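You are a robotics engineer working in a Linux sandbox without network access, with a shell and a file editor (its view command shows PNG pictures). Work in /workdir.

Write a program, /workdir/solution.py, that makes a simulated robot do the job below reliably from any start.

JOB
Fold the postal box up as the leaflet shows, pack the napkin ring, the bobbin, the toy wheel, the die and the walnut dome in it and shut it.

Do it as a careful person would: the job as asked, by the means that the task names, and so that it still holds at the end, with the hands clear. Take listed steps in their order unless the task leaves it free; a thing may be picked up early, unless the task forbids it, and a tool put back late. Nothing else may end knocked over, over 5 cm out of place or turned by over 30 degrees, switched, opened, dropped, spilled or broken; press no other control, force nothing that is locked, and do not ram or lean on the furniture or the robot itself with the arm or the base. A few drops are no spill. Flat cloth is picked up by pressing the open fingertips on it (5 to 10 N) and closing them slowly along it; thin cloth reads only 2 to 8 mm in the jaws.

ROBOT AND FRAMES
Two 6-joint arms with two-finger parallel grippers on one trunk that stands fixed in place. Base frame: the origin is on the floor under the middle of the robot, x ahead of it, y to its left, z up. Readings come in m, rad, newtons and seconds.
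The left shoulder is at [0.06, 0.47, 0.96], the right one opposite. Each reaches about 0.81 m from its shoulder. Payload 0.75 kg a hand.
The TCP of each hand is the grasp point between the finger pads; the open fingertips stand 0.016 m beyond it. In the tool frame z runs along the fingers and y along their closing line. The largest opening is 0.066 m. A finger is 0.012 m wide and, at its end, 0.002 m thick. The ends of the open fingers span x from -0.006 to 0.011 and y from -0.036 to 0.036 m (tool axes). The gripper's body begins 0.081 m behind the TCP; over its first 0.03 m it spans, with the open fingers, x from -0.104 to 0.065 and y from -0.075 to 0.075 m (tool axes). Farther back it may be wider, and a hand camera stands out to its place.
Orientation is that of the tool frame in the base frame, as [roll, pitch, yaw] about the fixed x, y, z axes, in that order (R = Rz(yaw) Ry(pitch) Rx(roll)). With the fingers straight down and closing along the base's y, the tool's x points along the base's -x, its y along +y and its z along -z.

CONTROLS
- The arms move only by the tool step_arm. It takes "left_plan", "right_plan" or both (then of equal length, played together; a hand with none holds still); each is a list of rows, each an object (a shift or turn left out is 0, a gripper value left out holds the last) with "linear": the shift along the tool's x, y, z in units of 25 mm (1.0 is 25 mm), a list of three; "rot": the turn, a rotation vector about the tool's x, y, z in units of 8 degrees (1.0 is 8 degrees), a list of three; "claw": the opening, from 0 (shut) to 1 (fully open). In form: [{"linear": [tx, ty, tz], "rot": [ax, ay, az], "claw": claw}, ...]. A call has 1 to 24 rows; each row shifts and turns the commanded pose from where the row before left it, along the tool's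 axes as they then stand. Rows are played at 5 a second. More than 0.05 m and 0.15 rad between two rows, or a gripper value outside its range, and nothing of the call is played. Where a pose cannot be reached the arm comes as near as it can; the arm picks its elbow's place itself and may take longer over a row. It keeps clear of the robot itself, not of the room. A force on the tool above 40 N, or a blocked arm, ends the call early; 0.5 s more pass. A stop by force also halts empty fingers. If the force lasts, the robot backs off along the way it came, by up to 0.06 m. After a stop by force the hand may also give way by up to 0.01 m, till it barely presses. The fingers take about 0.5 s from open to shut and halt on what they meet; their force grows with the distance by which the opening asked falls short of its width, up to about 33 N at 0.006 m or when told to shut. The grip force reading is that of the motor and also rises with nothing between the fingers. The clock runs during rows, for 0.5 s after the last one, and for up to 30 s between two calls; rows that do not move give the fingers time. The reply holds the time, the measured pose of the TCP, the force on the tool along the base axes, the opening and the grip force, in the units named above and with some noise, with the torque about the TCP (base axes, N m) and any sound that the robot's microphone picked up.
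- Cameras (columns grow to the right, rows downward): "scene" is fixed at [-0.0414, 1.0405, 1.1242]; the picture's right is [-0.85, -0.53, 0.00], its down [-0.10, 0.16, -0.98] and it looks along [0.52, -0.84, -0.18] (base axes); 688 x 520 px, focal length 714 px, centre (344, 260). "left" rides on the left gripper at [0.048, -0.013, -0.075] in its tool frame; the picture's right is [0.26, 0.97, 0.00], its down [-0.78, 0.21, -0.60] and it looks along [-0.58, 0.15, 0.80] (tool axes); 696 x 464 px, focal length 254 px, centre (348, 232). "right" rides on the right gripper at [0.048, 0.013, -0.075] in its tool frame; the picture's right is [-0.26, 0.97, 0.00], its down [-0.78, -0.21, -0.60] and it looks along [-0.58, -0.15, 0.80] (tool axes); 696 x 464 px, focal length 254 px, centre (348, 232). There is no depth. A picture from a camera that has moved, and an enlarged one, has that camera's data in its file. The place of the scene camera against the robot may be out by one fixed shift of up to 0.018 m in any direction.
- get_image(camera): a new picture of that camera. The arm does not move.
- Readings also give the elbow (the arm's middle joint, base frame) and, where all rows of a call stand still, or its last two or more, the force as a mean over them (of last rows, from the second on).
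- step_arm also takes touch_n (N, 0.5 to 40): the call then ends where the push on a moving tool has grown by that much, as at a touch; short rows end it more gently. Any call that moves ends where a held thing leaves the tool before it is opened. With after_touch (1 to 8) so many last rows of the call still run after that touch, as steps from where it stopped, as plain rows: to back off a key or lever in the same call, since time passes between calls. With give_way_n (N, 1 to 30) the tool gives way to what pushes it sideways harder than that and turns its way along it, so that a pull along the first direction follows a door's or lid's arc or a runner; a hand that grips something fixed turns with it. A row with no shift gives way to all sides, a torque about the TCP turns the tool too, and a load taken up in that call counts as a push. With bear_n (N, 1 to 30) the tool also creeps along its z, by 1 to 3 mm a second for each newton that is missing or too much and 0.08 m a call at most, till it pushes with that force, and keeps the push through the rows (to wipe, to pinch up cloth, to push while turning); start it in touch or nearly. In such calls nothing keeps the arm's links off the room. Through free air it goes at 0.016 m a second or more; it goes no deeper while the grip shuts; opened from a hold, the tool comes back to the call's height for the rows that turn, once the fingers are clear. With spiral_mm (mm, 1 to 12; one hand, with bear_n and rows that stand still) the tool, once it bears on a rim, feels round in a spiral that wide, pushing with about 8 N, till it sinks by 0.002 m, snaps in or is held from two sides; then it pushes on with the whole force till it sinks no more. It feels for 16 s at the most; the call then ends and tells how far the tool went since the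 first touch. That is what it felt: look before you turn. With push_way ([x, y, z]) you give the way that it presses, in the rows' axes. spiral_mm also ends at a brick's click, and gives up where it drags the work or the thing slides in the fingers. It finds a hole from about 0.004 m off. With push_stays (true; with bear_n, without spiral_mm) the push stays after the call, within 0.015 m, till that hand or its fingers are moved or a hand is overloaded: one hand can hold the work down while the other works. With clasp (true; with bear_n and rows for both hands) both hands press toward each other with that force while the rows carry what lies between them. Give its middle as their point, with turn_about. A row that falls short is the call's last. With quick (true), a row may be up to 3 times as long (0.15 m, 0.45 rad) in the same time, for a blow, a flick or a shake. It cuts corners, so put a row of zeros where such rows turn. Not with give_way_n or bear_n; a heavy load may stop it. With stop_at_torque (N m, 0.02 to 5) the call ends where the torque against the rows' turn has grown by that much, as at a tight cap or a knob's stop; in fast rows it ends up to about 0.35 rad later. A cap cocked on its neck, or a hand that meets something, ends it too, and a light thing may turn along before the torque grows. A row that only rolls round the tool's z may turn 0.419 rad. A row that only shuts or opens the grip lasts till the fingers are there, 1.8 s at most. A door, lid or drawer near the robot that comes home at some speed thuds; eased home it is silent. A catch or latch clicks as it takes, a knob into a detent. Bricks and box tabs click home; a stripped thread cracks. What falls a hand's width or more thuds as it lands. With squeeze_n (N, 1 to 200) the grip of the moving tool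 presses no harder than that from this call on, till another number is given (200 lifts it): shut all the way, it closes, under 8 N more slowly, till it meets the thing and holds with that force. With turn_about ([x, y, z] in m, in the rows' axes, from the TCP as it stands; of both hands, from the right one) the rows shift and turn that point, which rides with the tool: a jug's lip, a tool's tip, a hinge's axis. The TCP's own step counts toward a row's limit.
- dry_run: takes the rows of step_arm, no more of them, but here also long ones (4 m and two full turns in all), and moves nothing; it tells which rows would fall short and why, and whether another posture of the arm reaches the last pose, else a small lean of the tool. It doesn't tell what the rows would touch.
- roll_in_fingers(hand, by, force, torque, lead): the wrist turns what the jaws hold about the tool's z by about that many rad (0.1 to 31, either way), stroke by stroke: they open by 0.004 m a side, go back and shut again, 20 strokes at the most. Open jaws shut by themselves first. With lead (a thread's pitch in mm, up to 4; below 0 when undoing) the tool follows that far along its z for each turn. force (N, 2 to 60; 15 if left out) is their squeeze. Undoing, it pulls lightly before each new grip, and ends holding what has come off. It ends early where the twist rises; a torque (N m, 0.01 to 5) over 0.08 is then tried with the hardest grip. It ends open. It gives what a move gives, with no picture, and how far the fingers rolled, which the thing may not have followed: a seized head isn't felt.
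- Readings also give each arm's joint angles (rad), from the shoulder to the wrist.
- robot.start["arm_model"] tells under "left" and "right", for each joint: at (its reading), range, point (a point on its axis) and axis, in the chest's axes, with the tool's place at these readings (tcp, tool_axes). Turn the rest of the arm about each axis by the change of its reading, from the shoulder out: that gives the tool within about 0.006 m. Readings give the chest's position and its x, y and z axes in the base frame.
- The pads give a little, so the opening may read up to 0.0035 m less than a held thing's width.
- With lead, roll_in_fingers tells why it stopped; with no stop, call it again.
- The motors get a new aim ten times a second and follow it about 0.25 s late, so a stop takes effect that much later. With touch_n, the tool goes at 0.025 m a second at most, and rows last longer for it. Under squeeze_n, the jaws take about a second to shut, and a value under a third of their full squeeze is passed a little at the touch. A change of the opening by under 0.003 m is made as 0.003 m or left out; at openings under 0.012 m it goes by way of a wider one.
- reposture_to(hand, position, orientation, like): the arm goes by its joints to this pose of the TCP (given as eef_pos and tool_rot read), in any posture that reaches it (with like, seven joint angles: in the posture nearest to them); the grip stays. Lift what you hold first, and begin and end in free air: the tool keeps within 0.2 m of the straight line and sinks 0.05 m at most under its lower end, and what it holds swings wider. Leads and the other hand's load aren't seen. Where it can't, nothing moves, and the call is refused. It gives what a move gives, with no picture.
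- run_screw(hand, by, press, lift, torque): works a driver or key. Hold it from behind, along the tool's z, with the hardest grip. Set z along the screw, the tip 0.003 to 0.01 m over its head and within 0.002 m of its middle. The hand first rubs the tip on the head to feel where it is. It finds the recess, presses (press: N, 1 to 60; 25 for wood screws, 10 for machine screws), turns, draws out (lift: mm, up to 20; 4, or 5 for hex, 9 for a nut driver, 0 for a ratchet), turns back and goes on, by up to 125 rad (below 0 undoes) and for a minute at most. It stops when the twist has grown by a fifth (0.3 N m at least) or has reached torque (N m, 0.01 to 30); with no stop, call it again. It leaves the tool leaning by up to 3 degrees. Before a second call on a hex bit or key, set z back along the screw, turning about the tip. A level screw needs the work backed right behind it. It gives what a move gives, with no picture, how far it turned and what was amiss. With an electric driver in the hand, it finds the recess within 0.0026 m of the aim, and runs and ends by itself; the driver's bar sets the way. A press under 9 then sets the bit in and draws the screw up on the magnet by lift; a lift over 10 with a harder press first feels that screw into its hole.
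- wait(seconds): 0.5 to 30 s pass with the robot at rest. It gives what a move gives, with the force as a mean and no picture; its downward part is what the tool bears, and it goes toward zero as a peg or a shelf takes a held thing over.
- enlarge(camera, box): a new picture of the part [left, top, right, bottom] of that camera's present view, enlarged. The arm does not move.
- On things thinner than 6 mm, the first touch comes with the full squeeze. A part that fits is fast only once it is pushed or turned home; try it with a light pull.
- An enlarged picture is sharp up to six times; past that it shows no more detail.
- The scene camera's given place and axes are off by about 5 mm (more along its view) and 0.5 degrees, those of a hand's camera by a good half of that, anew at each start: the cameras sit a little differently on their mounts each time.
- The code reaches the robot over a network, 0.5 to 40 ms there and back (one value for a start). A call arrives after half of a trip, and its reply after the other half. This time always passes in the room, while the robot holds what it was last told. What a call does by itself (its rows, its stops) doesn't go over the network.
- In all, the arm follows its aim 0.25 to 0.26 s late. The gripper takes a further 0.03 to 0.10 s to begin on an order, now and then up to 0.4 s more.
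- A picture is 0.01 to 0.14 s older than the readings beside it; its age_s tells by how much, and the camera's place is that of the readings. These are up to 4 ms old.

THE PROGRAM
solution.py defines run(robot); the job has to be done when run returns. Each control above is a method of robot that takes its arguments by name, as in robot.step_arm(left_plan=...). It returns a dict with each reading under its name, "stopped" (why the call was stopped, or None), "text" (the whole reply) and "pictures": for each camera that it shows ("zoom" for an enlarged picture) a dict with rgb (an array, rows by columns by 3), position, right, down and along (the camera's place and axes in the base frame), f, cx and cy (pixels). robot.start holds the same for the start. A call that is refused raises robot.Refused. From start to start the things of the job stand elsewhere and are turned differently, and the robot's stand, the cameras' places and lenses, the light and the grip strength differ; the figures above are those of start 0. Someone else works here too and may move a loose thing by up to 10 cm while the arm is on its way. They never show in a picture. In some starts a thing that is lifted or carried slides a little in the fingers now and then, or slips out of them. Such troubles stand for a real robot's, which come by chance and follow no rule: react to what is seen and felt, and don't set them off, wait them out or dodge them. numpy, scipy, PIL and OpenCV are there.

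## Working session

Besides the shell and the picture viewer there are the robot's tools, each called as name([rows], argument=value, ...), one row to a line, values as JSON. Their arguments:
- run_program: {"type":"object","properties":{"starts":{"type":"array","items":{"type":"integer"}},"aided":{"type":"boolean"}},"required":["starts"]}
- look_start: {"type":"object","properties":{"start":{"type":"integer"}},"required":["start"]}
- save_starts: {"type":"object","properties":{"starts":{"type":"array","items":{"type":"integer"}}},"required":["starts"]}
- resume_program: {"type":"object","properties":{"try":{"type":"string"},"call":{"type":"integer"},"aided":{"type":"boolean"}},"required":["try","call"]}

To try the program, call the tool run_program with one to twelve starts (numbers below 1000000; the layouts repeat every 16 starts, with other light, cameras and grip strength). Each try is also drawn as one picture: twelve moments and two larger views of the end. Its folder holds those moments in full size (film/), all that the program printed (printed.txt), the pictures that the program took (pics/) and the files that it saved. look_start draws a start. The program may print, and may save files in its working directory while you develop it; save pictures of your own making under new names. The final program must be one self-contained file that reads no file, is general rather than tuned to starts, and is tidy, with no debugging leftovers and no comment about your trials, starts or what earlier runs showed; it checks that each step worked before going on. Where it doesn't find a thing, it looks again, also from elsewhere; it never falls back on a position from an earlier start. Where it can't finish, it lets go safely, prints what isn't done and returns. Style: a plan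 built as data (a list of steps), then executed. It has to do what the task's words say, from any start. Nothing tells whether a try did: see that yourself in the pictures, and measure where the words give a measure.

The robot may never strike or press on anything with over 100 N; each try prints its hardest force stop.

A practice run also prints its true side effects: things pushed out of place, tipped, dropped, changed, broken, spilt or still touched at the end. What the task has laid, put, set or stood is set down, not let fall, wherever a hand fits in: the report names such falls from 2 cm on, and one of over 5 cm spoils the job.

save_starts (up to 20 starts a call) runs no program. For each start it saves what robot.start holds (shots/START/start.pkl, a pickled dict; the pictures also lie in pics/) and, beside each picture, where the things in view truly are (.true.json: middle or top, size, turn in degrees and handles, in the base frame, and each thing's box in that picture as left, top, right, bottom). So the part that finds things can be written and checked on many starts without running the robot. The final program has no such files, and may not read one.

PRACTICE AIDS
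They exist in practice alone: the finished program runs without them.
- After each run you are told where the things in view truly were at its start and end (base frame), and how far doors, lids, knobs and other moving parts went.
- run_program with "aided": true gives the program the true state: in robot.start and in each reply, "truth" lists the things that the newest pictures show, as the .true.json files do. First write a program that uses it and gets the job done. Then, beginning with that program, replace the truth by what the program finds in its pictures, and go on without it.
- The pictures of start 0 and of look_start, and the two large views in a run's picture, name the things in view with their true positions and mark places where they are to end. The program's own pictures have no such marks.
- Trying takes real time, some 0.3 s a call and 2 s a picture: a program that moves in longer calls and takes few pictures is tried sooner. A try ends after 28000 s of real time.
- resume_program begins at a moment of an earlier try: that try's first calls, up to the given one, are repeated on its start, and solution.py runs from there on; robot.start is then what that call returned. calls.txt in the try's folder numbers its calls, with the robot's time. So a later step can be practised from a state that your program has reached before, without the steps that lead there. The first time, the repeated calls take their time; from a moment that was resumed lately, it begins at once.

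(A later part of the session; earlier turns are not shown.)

```bash
cd /workdir; ls; ls dev src runs; cat solution.py; cat dev/prim.py
```

```text
dev
pics
runs
shots
solution.py
src
start0
summ.py
dev:
__pycache__
base.py
cal1.pkl
cal1.py
cal2.py
cal3.py
card.py
env1.py
exp.py
fing1.py
geo1.py
geo2.py
geo3.py
mont.py
mount.py
prim.py
show.sh
true_poses.npy

runs:
002_start13
003_start14
004_start14
005_start14
006_start0
006_start14
007_start14
008_start14
009_start14
010_start14
011_start14
012_start14
013_start14
014_start14
015_start14
016_start14
016_start30
017_start14

src:
a_math.py
b_card.py
c_vision.py
d_arm.py
import sys; sys.path.insert(0,'/workdir/dev')
from prim import *
def run(robot):
    w=World(robot); a=w.arms['right']; h='right'
    try:
        for at,z,y in (((-.05,0,.16),(0,0,-1),(1,0,0)),((-.12,.03,.12),(.3,-.3,-1),(1,-1,0)),((-.2,0.03,.1),(0,-.3,-1),(0,-1,0)),((-.2,0.05,.08),(0,.3,-1),(0,-1,0))):
            a.swing(a.joints_for(*w.W(*tool(at,z,y)))); w.look(h,reaches=(32,32,24,16,10,6,4,3))
        drag(w,h,(-40,20),np.array([-.025,-.12,0]),y=(0,-1,0))
        for n,L,al,fl,see,end,lean in (('right side',43,0,-1,((0,80,20),.09),42,-15),):
          for d,P,S in ((16,28,16),(16,29,17),(16,30,17),(3,28,14)):
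            try:
                if pinch2(w,h,n,L,al,flip=fl,d=d,P=P,S=S,steps=[(0,2,4),(7,10),(13,16)]): break
            except Failed as e:
                print('TRIAL',n,e); a.grip(.066,squeeze_n=200); p,R=a.pose(); a.move([(p+UP*.04,R)]); w.moved()
          pinch3(w,h,n,L,al,flip=fl,end=end)
          face(w,h,n,L,al,see,flip=fl,lean=lean,depth=22)
          robot.wait(seconds=20); true_angle(w,n,see)
    finally: w.done()
from exp import *
def at_crease(name,ang,along,tilt,lean=0,flip=1):
    """origin on crease, tool axes, (out, up) directions; flip=+1: tool y points outward"""
    at,out,up,axis=crease(name,ang); T=turn(axis*tilt*DEG)
    R=axes(T@-up,flip*(T@out))@turn(Y_*lean*DEG)
    return at+axis*along*MM,R,out,up
def pinch(w,h,name,L,along,end=45,flip=1,lean=0,P=18,over=3,see=None):
    a=w.arms[h]; o0=L+12
    def pose(tilt,o,v,z):
        at,R,out,up=at_crease(name,w.ang,along,tilt,lean,flip)
        return w.W(at+(out*v+up*z)*MM-R@(TIP-Y_*flip*o*MM/2),R)
    t0=-np.arcsin(3.0/(L+4))/DEG
    a.swing(a.joints_for(*pose(t0,o0,-6,70)),o0*MM); w.look(h)
    a.move([pose(t0,o0,-6,15)],free=True); a.settle(*pose(t0,o0,-6,12)); w.look(h)
    a.move([pose(t0,o0,-6,3)],step=2*MM); w.rep(h,'near')
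    a.move([pose(t0,o0,-6,1.5)],push=-UP*P); w.rep(h,'press')
    a.grip((L-over)*MM); w.rep(h,'squeeze')
    if see: w.scene(*see)
    at,_,out,up=at_crease(name,w.ang,along,0)
    p,R=w.B(*a.pose()); o=a.width/MM; v=(p+R@(TIP-Y_*flip*a.width/2)-at)@out/MM
    for ts in ((-1,2),(6,12),(20,28),(33,end)):
        a.move([pose(t,o,v,1.5+max(0,2.6*np.sin(t*DEG))) for t in ts],push=-UP*P,rest=0); w.rep(h,f'pinch {v:.1f} {ts[-1]}')
        if see: w.scene(*see)
    a.move([pose(end,o,v,3.5)]); a.grip((o+14)*MM); p,R=a.pose(); a.move([(p+UP*.05,R)]); w.moved(.004,.01)
def facefold(w,h,name,along,t0,t1,s=12,o=50,flip=1,lean=0,see=None,hold=0):
    a=w.arms[h]
    def pose(tilt,s):
        at,R,out,up=at_crease(name,w.ang,along,tilt,lean,flip); dirn=turn(cross(out,up)*tilt*DEG)@up
        return w.W(at+dirn*s*MM-R@TIP,R)
    a.swing(a.joints_for(*pose(t0,70)),o*MM); w.look(h,free=[name],asd=.5,reaches=(32,24,16,10,6,4,3))
    a.move([pose(t0,s)],free=True); w.rep(h,'straddle')
    if see: w.scene(*see)
    a.grip(0,squeeze_n=15); w.rep(h,'grip')
    if see: w.scene(*see)
    a.move([pose(t,s) for t in np.linspace(t0,t1,12)]); w.rep(h,'turned')
    if see: w.scene(*see)
    if hold: w.robot.wait(seconds=hold)
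    a.grip(.03,squeeze_n=200); a.move([pose(t1,s),pose(t1*.4,60)]); w.moved(.004,.01); w.ang[name]=(t1+70)*DEG
    if see: w.scene(*see)
def pinch2(w,h,name,L,along,d=18,end=45,flip=1,lean=0,P=26,S=12,see=None,steps=None,fine=None):
    a=w.arms[h]; o0=min(66,L+d+4); d=o0-L-4; log=[]; N=P
    def pose(tilt,o,v,z):
        at,R,out,up=at_crease(name,w.ang,along,tilt,lean,flip)
        return w.W(at+(out*v+up*z)*MM-R@(TIP-Y_*flip*o*MM/2),R)
    def note(tag):
        at,_,out,up=at_crease(name,w.ang,along,0); p,R=w.B(*a.pose()); ax=cross(out,up)
        o=p+R@(TIP+Y_*flip*a.width/2)-at; i=p+R@(TIP-Y_*flip*a.width/2)-at; T=(w.box()[1].T@a.torque)@ax
        (tag in('near','press','adj')) or log.append(f'{tag}[{o@out/MM-L:.1f} {o@up/MM+1.5:.1f}|{i@out/MM:.1f} {i@up/MM-1.5:.1f} F{a.force[2]:.0f},{np.linalg.norm(a.force):.0f} T{T:.2f} S{a.squeeze:.0f}]')
        return i@out/MM,(o-i)@up/MM+3,T
    t=-np.arcsin(2.3/o0)/DEG
    a.swing(a.joints_for(*pose(t,o0,-d,70)),o0*MM); w.look(h)
    a.move([pose(t,o0,-d,14)],free=True); a.settle(*pose(t,o0,-d,11)); w.look(h)
    a.move([pose(t,o0,-d,1.5)],step=2*MM,rest=0); note('near')
    a.move([pose(t,o0,-d,1.5)],push=-UP*P,rest=0); v,gap,T=note('press')
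    for k in range(4):
        P+=np.clip(N-a.force[2],-6,6)*.7
        if T>-.4: t+=.6
        elif gap>1.3: t-=(gap-.8)/o0/DEG
        elif abs(a.force[2]-N)<3: break
        a.move([pose(t,o0,-d,1.5)],push=-UP*P,rest=0); v,gap,T=note('adj')
    a.grip(0,squeeze_n=S); v,_,_=note('sq')
    if fine: w.scene(*fine)
    for ts in steps or [(0,3,6)]+[(t-6,t-3,t) for t in np.linspace(6,end,5)[1:]]:
        o=a.width/MM; P+=np.clip(N-a.force[2],-6,6)*.5
        a.move([pose(t,o,v,1.5+max(0,2*np.sin(t*DEG))) for t in ts],push=-UP*P,rest=0); note(f'{ts[-1]:.0f}')
        if fine: w.scene(*fine); log.append(str(w.now.get('postal box '+name,{}).get('now')))
        if a.width<(L-4)*MM: break
    w.shot(h); print('TRIAL',name,d,N,S,'->',w.now.get('postal box '+name,{}).get('now'),' '.join(log))
    if see: w.scene(*see)
    o=a.width/MM; a.move([pose(ts[-1],o,v,5)],rest=0); a.grip(min(66,o+14)*MM,squeeze_n=200); p,R=a.pose(); a.move([(p+UP*.04,R)]); w.moved(.004,.01)
    w.shot(h); w.ang[name]=w.truth['postal box '+name]['now']*DEG; print('  rest',w.ang[name]/DEG); return w.ang[name]>2*DEG
def true_angle(w,name,see):
    w.scene(*see); t=w.now.get('postal box '+name); 
    if t: w.ang[name]=t['now']*DEG
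    return w.ang[name]/DEG
def poser(w,name,along,lean,flip):
    def pose(tilt,o,v,z,f=-1):
        at,R,out,up=at_crease(name,w.ang,along,tilt,lean,flip)
        return w.W(at+(out*v+up*z)*MM-R@(TIP+Y_*f*flip*o*MM/2),R)
    return pose
def clamp(w,h,name,L,along,see,d=14,end=45,flip=1,lean=0,P=18,S=12):
    a=w.arms[h]; o0=min(66,L+d+6); d=o0-L-6; pose=poser(w,name,along,lean,flip); t=-np.arcsin(2.3/o0)/DEG
    a.swing(a.joints_for(*pose(t,o0,-d,70)),o0*MM); w.look(h,free=[name])
    a.move([pose(t,o0,-d,14)],free=True); w.look(h,free=[name])
    a.move([pose(t,o0,-d,1.5)],step=3*MM,rest=0); a.move([pose(t,o0,-d,1.5)],push=-UP*P,rest=0)
    a.grip(0,squeeze_n=S); w.rep(h,'sq'); at,_,out,up=at_crease(name,w.ang,along,0); w.scene(*see)
    for t in np.arange(5,40,5):
        p,R=w.B(*a.pose()); o=a.width/MM; v=(p+R@(TIP-Y_*flip*a.width/2)-at)@out/MM
        if o<8: break
        a.move([pose(t,o,v,1.5+2*np.sin(t*DEG))],push=-UP*P,rest=2); w.rep(h,f'clamp {t} {v:.1f}'); w.scene(*see)
    p,R=w.B(*a.pose()); o=a.width/MM; v=(p+R@(TIP-Y_*flip*a.width/2)-at)@out/MM
    a.move([pose(tt,o,v,2+3*np.sin(tt*DEG)) for tt in np.linspace(t,end,5)]); w.rep(h,'over'); w.scene(*see)
    a.grip(.03,squeeze_n=200); a.move([pose(end,30,v-8,12),pose(10,40,v-12,30),pose(5,40,v-8,65)]); w.moved(.004,.01)
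    print('  REST',true_angle(w,name,see))
def rollover(w,h,name,L,along,see,flip=1,lean=0,P=12,hold=0):
    a=w.arms[h]; pose=poser(w,name,along,lean,flip); d=L+4
    a.swing(a.joints_for(*pose(0,66,-d,70)),.066); w.look(h,free=[name],asd=.5,reaches=(32,24,16,10,6,4,3))
    a.move([pose(3,66,-d,1.5)],rest=0); a.move([pose(5,66,-d,1.5)],push=-UP*P,rest=0); w.scene(*see)
    for t,o in ((14,58),(24,52),(30,45),(30,38),(28,30),(22,23),(14,20)):
        a.move([(*pose(t,o,-d,1.5+2*np.sin(t*DEG)),o*MM)],push=-UP*P,rest=1); w.rep(h,f'roll {t} {o}'); w.scene(*see)
    if hold: w.robot.wait(seconds=hold)
    a.move([(*pose(25,40,-d,8),.04),(*pose(15,60,-d,25),.06),(*pose(5,60,-d,70),.06)]); w.moved(.004,.01)
    print('  REST',true_angle(w,name,see))
def drag(w,h,at,shift,y=(1,0,0),P=10):
    a=w.arms[h]; p,R=w.W(*tool(np.array([*at,1.5])*MM,-UP,y)); a.swing(a.joints_for(p+UP*.05,R),.004); w.look(h)
    a.move([(p,R)],rest=0); a.move([(p,R)],push=-UP*P); p0=a.pose()[0]; a.move([(p+shift,R)],push=-UP*P,step=10*MM); w.rep(h,'dragged'); p1=a.pose()[0]
    a.move([(p1+UP*.1,R)],opening=.066); w.x[36:38]+=(p1-p0)[:2]; w.moved(.01,.03); print('hand moved',p1-p0); w.look(h,reaches=(48,32,32,24,16,10,6,4,3))
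def pinch3(w,h,name,L,along,d=20,end=45,flip=1,lean=0,P=16,S=10):
    a=w.arms[h]; o0=min(66,L+d+5); d=o0-L-5; pose=poser(w,name,along,lean,flip); t=-np.arcsin(2.3/o0)/DEG
    a.swing(a.joints_for(*pose(t,o0,-d,50)),o0*MM); w.look(h,free=[name])
    a.move([pose(t,o0,-d,1.5)],step=4*MM,rest=0); a.move([pose(t,o0,-d,1.5)],push=-UP*P,rest=0)
    a.grip(0,squeeze_n=S); at,_,out,up=at_crease(name,w.ang,along,0)
    p,R=w.B(*a.pose()); o=a.width/MM; v=(p+R@(TIP-Y_*flip*a.width/2)-at)@out/MM
    for t in np.linspace(0,end,4)[1:]:
        o=a.width/MM; a.move([pose(tt,o,v,1.5+2*np.sin(tt*DEG)) for tt in (t-10,t-5,t)],push=-UP*P,rest=0); w.rep(h,f'pinch3 {t}')
    w.shot(h); w.tell()
    o=a.width/MM; a.move([pose(end,o,v,4)],rest=0); a.grip(.066,squeeze_n=200); p,R=a.pose(); a.move([(p+UP*.04,R)]); w.moved(.004,.01); w.ang[name]=25*DEG
def face(w,h,name,L,along,see,t0=-35,t1=45,flip=1,lean=0,depth=18,hold=0):
    a=w.arms[h]; pose=poser(w,name,along,lean,flip); s=L-depth
    def on(t,s,o=0): return pose(t,o,-s*np.sin(t*DEG),s*np.cos(t*DEG),0)
    a.swing(a.joints_for(*pose(t0,24,L+15,45,0)),.024); w.look(h,free=[name],asd=.3,reaches=(32,24,16,10,6,4,3))
    f=w.ang[name]; E=np.array([L*np.cos(f),L*np.sin(f)]); z=np.array([np.sin(t0*DEG),-np.cos(t0*DEG)]); c=np.array([np.cos(t0*DEG),np.sin(t0*DEG)])
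    lo=E+z*depth+c*4; lo=lo-z*max(0,(1.5-lo[1])/-z[1]); print('lower tip',lo,'flap',f/DEG)
    a.move([pose(t0,24,*(lo+(20,8)),1),pose(t0,24,*lo,1)],step=4*MM); w.rep(h,'straddle'); w.scene(*see)
    a.grip(0,squeeze_n=20); w.rep(h,'grip'); w.scene(*see)
    at,_,out,up=at_crease(name,w.ang,along,0); p,R=w.B(*a.pose()); m=p+R@TIP-at; s=m@up/MM/np.cos(t0*DEG); dv=m@out/MM+s*np.sin(t0*DEG); print('s',s,'dv',dv)
    t,B=w.box(); w.x[36:38]+=(B@out*dv*MM)[:2]
    for ts in np.array_split(np.linspace(t0,t1,16),4):
        a.move([on(t,s) for t in ts],rest=0); w.rep(h,f'face {ts[-1]:.0f}'); w.scene(*see)
    if hold: w.robot.wait(seconds=hold)
    a.move([on(t,s) for t in np.linspace(t1,t1-50,8)]); w.scene(*see)
    a.grip(.03,squeeze_n=200); a.move([on(t1-50,65)]); w.moved(.004,.01); print('  REST',true_angle(w,name,see))
```

```bash
cd /workdir; cat dev/exp.py; cat src/a_math.py; cat src/b_card.py; cat dev/show.sh
```

```text
# development harness: tracking filter + logging
import sys,pickle,glob
for f in sorted(glob.glob('/workdir/src/[a-d]_*.py')): exec(compile(open(f).read(),f,'exec'))
np.set_printoptions(linewidth=200,suppress=True)
LOCAL=np.r_[[.7*MM]*3,[.2*DEG]*3]
JL=[]
_play=Arm.play
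def play(self,rows,**o):
    q0=self.q.copy()
    try: _play(self,rows,**o)
    finally: JL.append(dict(h=self.hand,q0=q0,q=self.q.copy(),goal=self.goal.copy(),cmd=inverse(self.hand,*self.command),sense=self.sense.copy(),load=self.load.copy(),n=len(rows),F=self.force.copy()))
Arm.play=play
class World:
    def __init__(s,robot):
        sys.stdout=open('out.txt','w',buffering=1)
        s.robot=robot; s.x=np.zeros(39); one=np.r_[np.array([.3,.6,.8,1,1.8,3.5])*DEG,[1*MM]*3,[2.5*MM]*3,LOCAL]
        s.P=np.diag(np.r_[one,one,.003,.003,.02]**2); s.arms={h:Arm(robot,h,s.x[18*k:18*k+18]) for k,h in enumerate(('left','right'))}
        s.ang={}; s.n=0; s.truth={t['name']:t for t in robot.start.get('truth',[])}; s.log=[]
        for h,a in s.arms.items():
            if h in robot.start['pictures']:
                m,g=fit_mount(robot.start['pictures'][h],h,a.width); a.mount=m; print(h,'mount',(m[0]*1e3).round(1),g)
        if s.truth: s.cheat()
    def cheat(s):
        t=s.truth['postal box']; s.x[36:]=t['centre'][0],t['centre'][1],(t['yaw']-90)*DEG
        for n in NAMES[1:]:
            if 'postal box '+n in s.truth: s.ang[n]=s.truth['postal box '+n]['now']*DEG
    def box(s): return np.array([s.x[36],s.x[37],TABLE+HALF]),turn(UP*s.x[38])
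    def W(s,p,R): t,B=s.box(); return t+B@p,B@R
    def B(s,p,R): t,B=s.box(); return B.T@(p-t),B.T@R
    def moved(s,d=.005,a=.03): s.P[36:,36:]+=np.diag([d,d,a])**2
    def shot(s,cam,box=None):
        r=s.robot.enlarge(camera=cam,box=box) if box else s.robot.get_image(camera=cam)
        s.now={t['name']:t for t in r.get('truth',[])}; s.truth.update(s.now)
        return r['pictures']['zoom' if box else cam]
    def tell(s):
        print('    TRUE',{k[11:]:round(t['now']) for k,t in s.now.items() if abs(t.get('now',0))>.6},[(t['centre'],t['yaw'],t['tilt']) for k,t in s.now.items() if k=='postal box'])
    def scene(s,at,half=.13,tag='s'):
        sc=s.robot.start['pictures']['scene'] if 'scene' in s.robot.start['pictures'] else s.__dict__.setdefault('sc',None) or s.shot('scene'); s.sc=sc
        px,z=project(sc,*stated_camera(sc),s.W(np.array(at)*MM,np.eye(3))[0]); r=half*sc['f']/z
        x0=int(np.clip(px[0]-r,0,688-2*r)); y0=int(np.clip(px[1]-r*.76,0,520-1.52*r))
        p=s.shot('scene',[x0,y0,int(x0+2*r),int(y0+1.51*r)]); s.n+=1; cv2.imwrite(f'v{s.n:03d}_{tag}.png',p['rgb'][...,::-1]); s.tell()
    def look(s,h,free=(),reaches=(16,10,6,4,3),asd=.3,tag='h',update=True):
        a=s.arms[h]; k=18*(h=='right'); pic=s.shot(h); v=View(pic)
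        keep=np.exp(-a.travel/.7); a.travel=0; i=slice(k+12,k+18); s.x[i]*=keep; s.P[i]*=keep; s.P[:,i]*=keep; s.P[i,i]+=np.diag(LOCAL**2)*(1-keep**2)
        p,R=a.pose(); c=p+R@a.mount[0]; t,B=s.box(); H=np.zeros((6,39)); L=np.eye(6); L[:3,3:]=-skew(c-p)
        H[:,k:k+6]=L@forward(h,a.q)[2]; H[:3,k+6:k+9]=R; H[:3,k+9:k+12]=np.eye(3); H[:,i]=L; H[0,36]=H[1,37]=H[5,38]=-1; H[:3,38]=-cross(UP,c-t)
        H=np.vstack([B.T@H[:3],B.T@H[3:]]); S=H@s.P@H.T+np.diag([.2*MM]*3+[.05*DEG]*3)**2
        prior=np.eye(6+len(free))*asd**2; prior[:6,:6]=S; c0,R0=s.B(c,R@a.mount[1])
        f=v.fit(c0,R0,s.ang,free,prior,reaches); s.n+=1
        s.log.append(dict(pic=pic,c=c0,R=R0,ang=dict(s.ang),free=free,prior=prior,truth=s.now,n=s.n))
        im=pic['rgb'].copy()
        if f:
            if update:
                G=s.P@H.T@np.linalg.inv(S); s.x+=G@f['x'][:6]; s.P-=G@(S-f['cov'][:6,:6])@G.T; s.ang=f['angles']
            print(f'  look {s.n}',len(f['good']),f['good'].mean().round(2),'dx',(f['x'][:3]*1e3).round(1),(f['x'][3:6]/DEG).round(1),'box',s.x[36:38].round(4),round(s.x[38]/DEG+90,1),{n:round(f['angles'][n]/DEG) for n in free})
            for q,g in zip(v.edges(f['c'],f['R'],f['angles'])[1],range(9999)): cv2.circle(im,tuple(np.round(q).astype(int)),1,(255,0,0),-1)
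        cv2.imwrite(f'v{s.n:03d}_{tag}.png',im[...,::-1]); s.tell(); return f
    def rep(s,h,tag=''):
        a=s.arms[h]; p,R=s.B(*a.pose()); g,Rg=s.B(*a.pose(a.goal)); t,B=s.box()
        print(tag,'tip',((p+R@TIP)*1e3).round(1),'err',((p-g)*1e3).round(1),(turn_of(R@Rg.T)/DEG).round(1),'F',(B.T@a.force).round(1),'T',(B.T@a.torque).round(2),'w',round(a.width*1e3,1),a.squeeze,[l for l in a.text.split('\n') if 'sound' in l or 'hear' in l or 'click' in l])
    def done(s): pickle.dump(JL,open('joints.pkl','wb')); pickle.dump(s.log,open('log.pkl','wb')); pickle.dump(s.state(),open('state.pkl','wb'))
    def state(s): return dict(x=s.x.copy(),P=s.P.copy(),ang=dict(s.ang),arms={h:{k:v for k,v in a.__dict__.items() if k not in('robot','errors')} for h,a in s.arms.items()})
    def restore(s,path):
        d=pickle.load(open(path,'rb')); s.x[:]=d['x']; s.P=d['P']; s.ang=d['ang']
        for h,a in s.arms.items(): a.__dict__.update(d['arms'][h])
def tool(at,z,y,finger=0,opening=0.):
    """pose with a fingertip (finger=+-1 along y) or the middle between the tips at a point"""
    R=axes(np.array(z,float),np.array(y,float)); return np.array(at,float)-R@(TIP+Y_*finger*opening/2),R
import cv2
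import numpy as np
from scipy.optimize import least_squares
from scipy.spatial.transform import Rotation

MM = 1e-3
DEG = np.pi / 180
X_, Y_, UP = np.eye(3)
TABLE = 0.74                    # height of the table top
HALF = 1.5 * MM                 # half the thickness of the card


class Failed(Exception):
    """A step could not be carried out."""


def cross(a, b):
    return np.array([a[1] * b[2] - a[2] * b[1], a[2] * b[0] - a[0] * b[2], a[0] * b[1] - a[1] * b[0]])


def skew(v):
    return np.array([[0, -v[2], v[1]], [v[2], 0, -v[0]], [-v[1], v[0], 0]])


def turn(v):
    """Rotation matrix of a rotation vector."""
    angle = np.sqrt(v[0] ** 2 + v[1] ** 2 + v[2] ** 2)
    if angle < 1e-12:
        return np.eye(3)
    k = skew(np.asarray(v) / angle)
    return np.eye(3) + np.sin(angle) * k + (1 - np.cos(angle)) * k @ k


def turn_of(R):
    """Rotation vector of a rotation matrix."""
    return Rotation.from_matrix(R).as_rotvec()


def unit(v):
    v = np.asarray(v, float)
    return v / np.linalg.norm(v)


def wrap(a):
    return (a + np.pi) % (2 * np.pi) - np.pi


def axes(z, y):
    """Tool orientation with the fingers along z, closing as nearly along y as can be."""
    z = unit(z)
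    y = unit(y - z * (y @ z))
    return np.column_stack([cross(y, z), y, z])


def inside(poly, pts):
    """Which of the 2D points lie in the polygon."""
    a, b = poly[None], np.roll(poly, -1, 0)[None]
    x, y = pts[:, 0, None], pts[:, 1, None]
    dy = b[..., 1] - a[..., 1]
    at = a[..., 0] + (y - a[..., 1]) * (b[..., 0] - a[..., 0]) / np.where(dy == 0, 1, dy)
    return (((a[..., 1] > y) != (b[..., 1] > y)) & (x < at)).sum(1) % 2 == 1


# ---------------------------------------------------------------- the blank
# Box frame: origin in the middle of the base, x towards the front wall, y towards the right side.

def make_panels():
    panels = {}

    def add(name, parent, hinge, out, outline, creases):
        out = np.array([*out, 0.0])
        panels[name] = dict(parent=parent, at=np.array([*hinge, 0]) * MM, out=out, axis=cross(out, UP),
                            poly=np.array(outline, float) * MM, creases=creases)

    def both(half):
        return half + [(u, -v) for u, v in half[::-1]]

    def one(half, s):
        return [(u, s * v) for u, v in half]

    add("base", None, (0, 0), (1, 0), both([(86.7, 81.5), (-86.6, 81.5)]), {0, 1, 2, 3})
    for s, side in ((1, "right"), (-1, "left")):
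        add(f"{side} side", "base", (0, s * 81.5), (0, s),
            one([(83, 81.5), (83, 124.5), (-83, 124.5), (-83, 81.5)], s), {0, 2, 3})
        add(f"{side} front ear", f"{side} side", (83.2, s * 103.5), (1, 0),
            one([(83, 84.7), (138.4, 84.7), (138.4, 112.1), (118, 122.4), (83, 122.4)], s), {4})
        add(f"{side} back ear", f"{side} side", (-83.2, s * 103.5), (-1, 0),
            one([(-83, 84.7), (-132.3, 84.7), (-132.3, 112.4), (-112.7, 122.5), (-83, 122.5)], s), {4})
    add("front wall", "base", (86.7, 0), (1, 0), both([(86.7, 81.5), (92, 82.7), (129.5, 82.7)]), {2, 5})
    add("wall top", "front wall", (129.5, 0), (1, 0), both([(129.5, 78.8), (136.5, 78.7)]), {1, 3})
    add("inner wall", "wall top", (136.5, 0), (1, 0),
        both([(136.5, 78.6), (176.4, 75.8), (176.4, 62), (179.4, 60), (179.4, 29), (176.4, 27)]), {11})
    add("back wall", "base", (-86.6, 0), (-1, 0), both([(-86.6, 81.6), (-129.7, 81.6)]), {1, 3})
    add("lid", "back wall", (-129.7, 0), (-1, 0), both([(-129.7, 77.5), (-292.4, 77.5)]), {0, 1, 2, 3})
    for s, side in ((1, "right"), (-1, "left")):
        add(f"{side} lid wing", "lid", (-211, s * 77), (0, s),
            one([(-134.6, 77.5), (-136.1, 84.2), (-140.7, 91.2), (-148, 97.6), (-158.1, 104.6), (-173, 112),
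                 (-270.9, 112), (-285.1, 77.5)], s), {7})
    add("lid flap", "lid", (-292.4, 0), (-1, 0), both([(-292.4, 72.7), (-326.4, 59.9)]), {3})
    return panels


PANELS = make_panels()
NAMES = list(PANELS)
SLOTS = [np.array([(77.6, s * 26.4), (81.8, s * 26.4), (81.8, s * 63), (77.6, s * 63)]) * MM for s in (1, -1)]


def carried_by(name):
    """Indices of the panels that move when this one turns."""
    out = [NAMES.index(name)]
    for other, panel in PANELS.items():
        if panel["parent"] == name:
            out += carried_by(other)
    return out


def make_edge_points(step=3.5 * MM):
    """Points on the cut edges of the flat blank, with their outward normals and panel indices."""
    rows = []
    for k, panel in enumerate(PANELS.values()):
        loops = [(panel["poly"], panel["creases"], 1)] + [(slot, (), -1) for slot in SLOTS if k == 0]
        for poly, creases, sense in loops:
            ahead = np.roll(poly, -1, 0)
            sense *= np.sign((poly[:, 0] * ahead[:, 1] - poly[:, 1] * ahead[:, 0]).sum())
            for i, (a, b) in enumerate(zip(poly, ahead)):
                length = np.linalg.norm(b - a)
                if i in creases or length < 4 * MM:
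                    continue
                t, n = (b - a) / length, max(1, round((length - 2 * MM) / step))
                for j in range(n):
                    u, v = a + t * (MM + (length - 2 * MM) * (j + 0.5) / n)
                    rows.append((u, v, 0, t[1] * sense, -t[0] * sense, 0, k))
    rows = np.array(rows)
    return rows[:, :3], rows[:, 3:6], rows[:, 6].astype(int)


CARRIED = {name: carried_by(name) for name in NAMES}
EDGE_AT, EDGE_OUT, EDGE_PANEL = make_edge_points()


def panel_frames(angles):
    """For each panel, the (R, t) that takes a point of the flat blank to the box frame."""
    frames = {"base": (np.eye(3), np.zeros(3))}
    for name, panel in list(PANELS.items())[1:]:
        R0, t0 = frames[panel["parent"]]
        R = turn(panel["axis"] * angles.get(name, 0.0))
        frames[name] = (R0 @ R, t0 + R0 @ (panel["at"] - R @ panel["at"]))
    return frames


def crease(name, angles):
    """A panel's crease in the box frame: middle, direction of the unfolded panel, its inner normal, axis."""
    panel = PANELS[name]
    R, t = panel_frames(angles)[panel["parent"]]
    return R @ panel["at"] + t, R @ panel["out"], R[:, 2], R @ panel["axis"]
tail -n +${2:-15} /workdir/runs/$1*/out.txt | grep -v "  look" | sed 's/\[(\[0.*//; s/ \[\]$//' | tr -s ' ' | paste -sd'~' | sed 's/~ TRUE//g; s/~/\n/g' | cut -c1-${3:-200}
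```

```bash
cd /workdir; cat src/c_vision.py; cat src/d_arm.py
```

```text
# ---------------------------------------------------------------- pictures

def nominal_mount(hand):
    """Place and axes (right, down, along) of a hand camera in its tool frame."""
    s = 1 if hand == "right" else -1
    along = unit([-0.5772, -0.1528 * s, 0.8022])
    right = unit([-0.256 * s, 0.9667, 0])
    right = unit(right - along * (right @ along))
    return np.array([48.2, 12.7 * s, -75.0]) * MM, np.column_stack([right, cross(along, right), along])


def stated_camera(pic):
    U, _, V = np.linalg.svd(np.column_stack([pic["right"], pic["down"], pic["along"]]))
    return np.array(pic["position"], float), U @ V


def project(pic, c, R, pts):
    """Pixels and depths of points seen from a camera at c with axes R."""
    Y = (pts - c) @ R
    centre = np.array([pic["cx"], pic["cy"]]) - 0.5
    return centre + pic["f"] * Y[..., :2] / np.maximum(Y[..., 2:], 1e-4), Y[..., 2]


def profiles(image, px, normals, offsets):
    """Image values along short lines across an edge."""
    total = 0
    for side in (-1, 0, 1):
        start = px + side * normals[:, ::-1] * [1, -1]
        mx, my = [(start[:, j, None] + normals[:, j, None] * offsets).astype("f4") for j in (0, 1)]
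        total = total + cv2.remap(image, mx, my, cv2.INTER_CUBIC, borderMode=cv2.BORDER_REPLICATE)
    return total / 3


def image_normals(px, ahead, outside):
    t = ahead - px
    n = (t / np.linalg.norm(t, axis=1)[:, None])[:, ::-1] * [1, -1]
    return n * np.sign(((outside - px) * n).sum(1))[:, None]


def finger_outline(opening):
    """Points on the fingers' silhouette (tool frame), points just ahead of them, and points inside."""
    rows = []
    for s in (1, -1):
        a, a2, b, b2, c = (np.array([x, s * (opening / MM / 2 + y), z]) * MM for x, y, z in (
            (7.6, 2.77, 16), (15.13, 18.76, -21.1), (-2.08, 0.2, 16), (-20.83, 5.36, -36.1), (7.6, 0.2, 16)))
        for p, q, ts in ((a, a2, np.linspace(0.1, 1, 10)), (b, b2, np.linspace(0.1, 1, 10)),
                         (c, b, np.linspace(0.3, 0.7, 4))):
            rows += [(p + (q - p) * t, p + (q - p) * (t + 0.01), (a2 + b2 + b + c) / 4) for t in ts]
    return np.array(rows).transpose(1, 0, 2)


def fit_mount(pic, hand, opening):
    """Where the hand camera really sits, from the fingers in its picture; with the share that fitted."""
    c0, R0 = nominal_mount(hand)
    pts, ahead, within = finger_outline(opening)
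    grey = pic["rgb"].astype("f4").mean(2)

    def pixels(d, p):
        return project(pic, c0 + d[:3] * MM, R0 @ turn(d[3:] * 1e-3), p)[0]

    d = np.zeros(6)
    for reach in (18, 12, 6, 4, 3):
        px = pixels(d, pts)
        n = -image_normals(px, pixels(d, ahead), pixels(d, within))
        offsets = np.arange(-reach - 1, reach + 1.1, 0.25)
        values = profiles(grey, px, n, offsets)
        rise = (values[:, 8:] - values[:, :-8]) * (values[:, :-8] < 75)
        found = rise.max(1) > 20
        edge = px + n * offsets[4:-4][rise.argmax(1)][:, None]
        fit = least_squares(lambda x: np.r_[((pixels(x, pts) - edge) * n).sum(1) * found, x * 0.1], d,
                            loss="soft_l1" if reach > 6 else "cauchy", f_scale=2 if reach > 6 else 0.5)
        d = fit.x
    return (c0 + d[:3] * MM, R0 @ turn(d[3:] * 1e-3)), np.mean(found & (np.abs(fit.fun[:-6]) < 0.5))


def place_edges(frames, eye, which=slice(None)):
    """Edge points on the faces turned to the eye, with outward and face normals, and how squarely they are seen."""
    k = EDGE_PANEL[which]
    Rs = np.array([frames[name][0] for name in NAMES])[k]
    pts = np.einsum("nij,nj->ni", Rs, EDGE_AT[which]) + np.array([frames[name][1] for name in NAMES])[k]
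    sight = eye - pts
    facing = (sight * Rs[:, :, 2]).sum(1) / np.linalg.norm(sight, axis=1)
    pts += Rs[:, :, 2] * (np.sign(facing) * HALF)[:, None]
    return pts, np.einsum("nij,nj->ni", Rs, EDGE_OUT[which]), Rs[:, :, 2], np.abs(facing)


def unhidden(frames, eye, pts, own):
    """Which points no other panel hides from the eye."""
    free = np.ones(len(pts), bool)
    for k, name in enumerate(NAMES):
        R, t = frames[name]
        a, b = (pts - t) @ R, (eye - t) @ R
        s = (np.sign(b[2]) * HALF * 0.9 - a[:, 2]) / (b[2] - a[:, 2] + 1e-12)
        i = np.flatnonzero((s > 0) & (s < 1) & (own != k) & free)
        if len(i):
            free[i[inside(PANELS[name]["poly"], (a[i] + s[i, None] * (b - a[i]))[:, :2])]] = False
    return free


class View:
    """A picture prepared for fitting the card's edges."""

    def __init__(self, pic):
        self.pic = pic
        rgb = pic["rgb"].astype("f4")
        self.card = cv2.GaussianBlur(rgb[..., 0] - 0.5 * rgb[..., 2], (0, 0), 0.6)
        black = (rgb.max(2) < 75) & (rgb[..., 0] - rgb[..., 2] < 8 + 0.2 * rgb[..., 0])
        black = cv2.morphologyEx(black.astype("u1"), cv2.MORPH_OPEN, np.ones((7, 7), "u1"))
        self.robot = cv2.dilate(black, np.ones((9, 9), "u1")).astype("f4")

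    def edges(self, c, R, angles):
        """The edge points in sight: indices, pixels and outward normals in the picture."""
        frames = panel_frames(angles)
        pts, out, face, facing = place_edges(frames, c)
        px, depth = project(self.pic, c, R, pts)
        size = np.array(self.card.shape[::-1])
        i = np.flatnonzero((facing > 0.12) & (depth > 0.02) & (px > 4).all(1) & (px < size - 5).all(1))
        i = i[self.robot[px[i, 1].astype(int), px[i, 0].astype(int)] == 0]
        i = i[unhidden(frames, c, pts[i], EDGE_PANEL[i])]
        ahead = project(self.pic, c, R, pts[i] + np.cross(face[i], out[i]) * MM)[0]
        return i, px[i], image_normals(px[i], ahead, project(self.pic, c, R, pts[i] + out[i] * MM)[0])

    def steps(self, px, n, reach):
        """How strongly the card ends at each offset across the given edge points."""
        offsets = np.arange(-reach - 1, reach + 1.1, 0.25)
        values = profiles(self.card, px, n, offsets)
        offsets = offsets[4:-4]
        return offsets, (values[:, :-8] - values[:, 8:]) * (profiles(self.robot, px, n, offsets) < 0.5)

    def fit(self, c, R, angles, free, prior, reaches):
        """Refine the camera's pose in the box frame and the free angles; prior is their covariance."""
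        angles, x, info = dict(angles), np.zeros(len(prior)), np.linalg.inv(prior)
        for reach in reaches:
            i, px, n = self.edges(c, R, angles)
            if len(i) < 8:
                return None
            offsets, drop = self.steps(px, n, reach)
            j = (np.minimum(drop, 60) * np.exp(-0.72 * (offsets / reach) ** 2)).argmax(1)
            row = np.arange(len(j))
            for _ in range(10):
                on = drop[row, np.minimum(j + 1, len(offsets) - 1)] > drop[row, j]
                j = j + on - (~on & (drop[row, np.maximum(j - 1, 0)] > drop[row, j]))
            edge, trust = px + n * offsets[j][:, None], np.clip((drop[row, j] - 6) / 15, 0, 1)
            for _ in range(4):
                pts = place_edges(panel_frames(angles), c, i)[0]
                px, depth = project(self.pic, c, R, pts)
                miss = ((edge - px) * n).sum(1)
                slope = np.c_[n, -(n * ((pts - c) @ R)[:, :2]).sum(1) / depth] * (self.pic["f"] / depth)[:, None] @ R.T
                columns = [-slope, -np.cross(pts - c, slope)]
                for name in free:
                    at, _, _, axis = crease(name, angles)
                    moved = np.isin(EDGE_PANEL[i], CARRIED[name])
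                    columns.append(((np.cross(axis, pts - at) * slope).sum(1) * moved)[:, None])
                J = np.hstack(columns)
                weight = trust / (1 + (5 * miss / reach) ** 2) ** 2 / (1 + reach / 4) ** 2
                normal = J.T @ (J * weight[:, None]) + info
                d = np.linalg.solve(normal, J.T @ (weight * miss) - info @ x)
                x, c, R = x + d, c + d[:3], turn(d[3:6]) @ R
                for name, change in zip(free, d[6:]):
                    angles[name] = angles.get(name, 0.0) + change
        good = (np.abs(miss) < 1.2) & (trust > 0.3)
        return dict(c=c, R=R, angles=angles, x=x, cov=np.linalg.inv(normal), good=good, panel=EDGE_PANEL[i])


# ---------------------------------------------------------------- the arms

JOINTS = [0, 1, 3, 4, 5, 6]     # the six real joints among the seven readings
STIFFNESS = np.array([43, 265, 227, 10.4, 37, 10.4])            # N m / rad
OPEN = 0.066                    # largest opening
TIP = np.array([2.75, 0, 16]) * MM                              # between the fingertips, tool frame


def shoulder(hand):
    return np.array([0.06, 0.47 if hand == "left" else -0.47, 0.96])


def forward(hand, q):
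    """TCP, tool axes and Jacobian at these joint angles."""
    s = -1 if hand == "left" else 1
    p, R, points, spin = shoulder(hand), np.eye(3), [], []
    links = ((0, 0, 0), (0.06, 0, 0.3), (0, 0, 0.3), (0, 0, 0), (0, 0, 0), (0, 0, 0.2))
    for angle, axis, link in zip(q, (s * UP, Y_, Y_, s * UP, Y_, s * UP), links):
        points.append(p)
        spin.append(R @ axis)
        R = R @ turn(axis * angle)
        p = p + R @ link
    return p, R, np.vstack([np.cross(spin, p - np.array(points)).T, np.array(spin).T])


def inverse(hand, p, R):
    """Joint angles (elbow up, wrist bent down) for tool poses; NaN where they are out of reach."""
    s = -1 if hand == "left" else 1
    w = p - 0.2 * R[..., 2] - shoulder(hand)
    r = np.hypot(w[..., 0], w[..., 1])
    far, upper, bend = np.hypot(r, w[..., 2]), np.hypot(0.06, 0.3), np.arctan2(0.06, 0.3)
    with np.errstate(invalid="ignore"):
        lift = np.arctan2(r, w[..., 2]) - np.arccos((upper ** 2 + far ** 2 - 0.09) / (2 * upper * far)) - bend
        elbow = np.pi - np.arccos((upper ** 2 + 0.09 - far ** 2) / (0.6 * upper)) + bend
    waist = np.arctan2(w[..., 1], w[..., 0])
    cw, sw, ce, se = np.cos(waist), np.sin(waist), np.cos(lift + elbow), np.sin(lift + elbow)
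    forearm = np.stack([np.stack(row, -1) for row in (
        (cw * ce, sw * ce, -se), (-sw, cw, 0 * cw), (cw * se, sw * se, ce))], -2)
    M = forearm @ R
    return np.stack([s * waist, lift, elbow, s * np.arctan2(M[..., 1, 2], M[..., 0, 2]),
                     np.arccos(np.clip(M[..., 2, 2], -1, 1)), s * np.arctan2(M[..., 2, 1], -M[..., 2, 0])], -1)


class Arm:
    """One arm: its readings, its calibration, and moves that allow for its joints' friction."""

    def __init__(self, robot, hand, errors):
        self.robot, self.hand = robot, hand
        self.errors = errors    # joint offsets, tool shift, base shift, and what is left over near here
        self.read(robot.start)
        self.command = forward(hand, self.q)[:2]
        self.goal = self.q.copy()
        self.opening = OPEN
        self.sense = np.zeros(6)
        self.drag = np.array([3.5, 20, 9, 4, 5, 4]) * 1e-3      # lag of a joint that moves on
        self.bias = np.array([0, -10, -2, 0, 0, 0]) * 1e-3
        self.load = np.zeros(6)                                 # command offset that makes a push
        self.travel = 0.0
        self.mount = nominal_mount(hand)

    def read(self, reply):
        h = self.hand
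        R = Rotation.from_euler("xyz", reply[h + "_tool_rot"]).as_matrix()
        self.q = inverse(h, np.array(reply[h + "_eef_pos"]), R)
        joints = np.array(reply[h + "_joint angles"])[JOINTS]
        if not np.abs(self.q - joints).max() < 0.02:
            self.q = joints
        self.force = np.array(reply.get(h + "_mean force", reply[h + "_force"]))
        self.torque = np.array(reply[h + "_wrist_torque"])
        self.width = reply[h + "_grip_width"]
        self.squeeze = reply[h + "_finger_force"]
        self.text = reply["text"]

    def pose(self, q=None):
        """Best estimate of the true TCP and tool axes."""
        e = self.errors
        p, R, _ = forward(self.hand, (self.q if q is None else q) + e[:6])
        return p + R @ e[6:9] + e[9:12] + e[12:15], turn(e[15:18]) @ R

    def joints_for(self, p, R):
        e = self.errors
        R = turn(-e[15:18]) @ R
        return inverse(self.hand, p - R @ e[6:9] - e[9:12] - e[12:15], R) - e[:6]

    def rows(self, path, pace=1.0):
        """Rows that lead through (joints, opening, push) points, each joint's friction added."""
        rows = []
        for q, opening, push in path:
            change = q - self.goal
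            self.sense = np.clip(self.sense + change / 0.002, -1, 1)
            self.travel += np.abs(change).max()
            self.goal = q
            self.load = forward(self.hand, q)[2][:3].T @ push / STIFFNESS
            p, R, _ = forward(self.hand, q + self.bias + self.drag * self.sense + self.load)
            p0, R0 = self.command
            shift, spin = p - p0, turn_of(R0.T @ R)
            n = int(max(np.linalg.norm(shift) / 0.049, np.linalg.norm(spin) / 0.145) / pace) + 1
            for k in range(n):
                row = {"linear": (R0.T @ shift / n / 0.025).tolist(), "rot": (spin / n / (8 * DEG)).tolist()}
                if opening != self.opening:
                    row["claw"] = float(np.clip((self.opening + (opening - self.opening) * (k + 1) / n) / OPEN, 0, 1))
                rows.append(row)
                R0 = R0 @ turn(spin / n)
            self.command, self.opening = (p, R), opening
        return rows

    def play(self, rows, **options):
        for k in range(0, len(rows), 24):
            reply = self.robot.step_arm(**{self.hand + "_plan": rows[k:k + 24]}, **options)
            self.read(reply)
            if reply["stopped"]:
                self.command, self.goal = forward(self.hand, self.q)[:2], self.q.copy()
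                raise Failed(f"the {self.hand} arm was stopped: {reply['stopped']}")

    def learn(self, start, gain=0.8):
        """After a move in free air, take the lag that is left into the joints' bias."""
        moved = (np.abs(self.q - start) > 0.004) & (np.abs(self.sense) == 1)
        self.bias += np.where(moved, gain, 0.5) * np.clip(self.goal - self.q, -0.03, 0.03)

    def move(self, poses, opening=None, push=np.zeros(3), step=6 * MM, spin=3 * DEG, rest=1, free=False, **options):
        """Straight lines through true tool poses, each (p, R) or (p, R, opening)."""
        (p0, R0), o0, path, start = self.pose(self.goal), self.opening, [], self.q
        for p, R, *rest_of in poses:
            o = rest_of[0] if rest_of else o0 if opening is None else opening
            w = turn_of(R0.T @ R)
            n = int(max(np.linalg.norm(p - p0) / step, np.linalg.norm(w) / spin)) + 1
            for t in np.arange(1, n + 1) / n:
                q = self.joints_for(p0 + (p - p0) * t, R0 @ turn(w * t))
                if np.isnan(q).any():
                    raise Failed(f"out of the {self.hand} arm's reach")
                path.append((q, o if t == 1 else o0 + (o - o0) * t, push))
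            p0, R0, o0 = p, R, o
        self.play(self.rows(path) + [{"linear": [0, 0, 0]}] * rest, **options)
        if free:
            self.learn(start)

    def swing(self, q, opening=None):
        """A move by the joints, in free air."""
        start, q0 = self.q, self.goal
        reach = np.abs(q - q0) * [1, 1, 1, 0.6, 0.6, 0.6]
        n = int(reach.max() / 0.07) + 1
        opening = self.opening if opening is None else opening
        ts = (1 - np.cos(np.pi * np.arange(1, n + 2) / (n + 1))) / 2
        self.play(self.rows([(q0 + (q - q0) * t, opening, np.zeros(3)) for t in ts]) + [{"linear": [0, 0, 0]}])
        self.learn(start)

    def settle(self, p, R, within=0.8 * MM, tries=3):
        """Come to rest at a pose in free air."""
        for _ in range(tries):
            self.move([(p, R)], free=True)
            now, axes_now = self.pose()
            if np.linalg.norm(now - p) < within and np.linalg.norm(turn_of(axes_now @ R.T)) < 0.7 * DEG:
                break

    def grip(self, opening, **options):
        self.play([{"linear": [0, 0, 0], "claw": opening / OPEN}, {"linear": [0, 0, 0]}], **options)
        self.opening = opening
```

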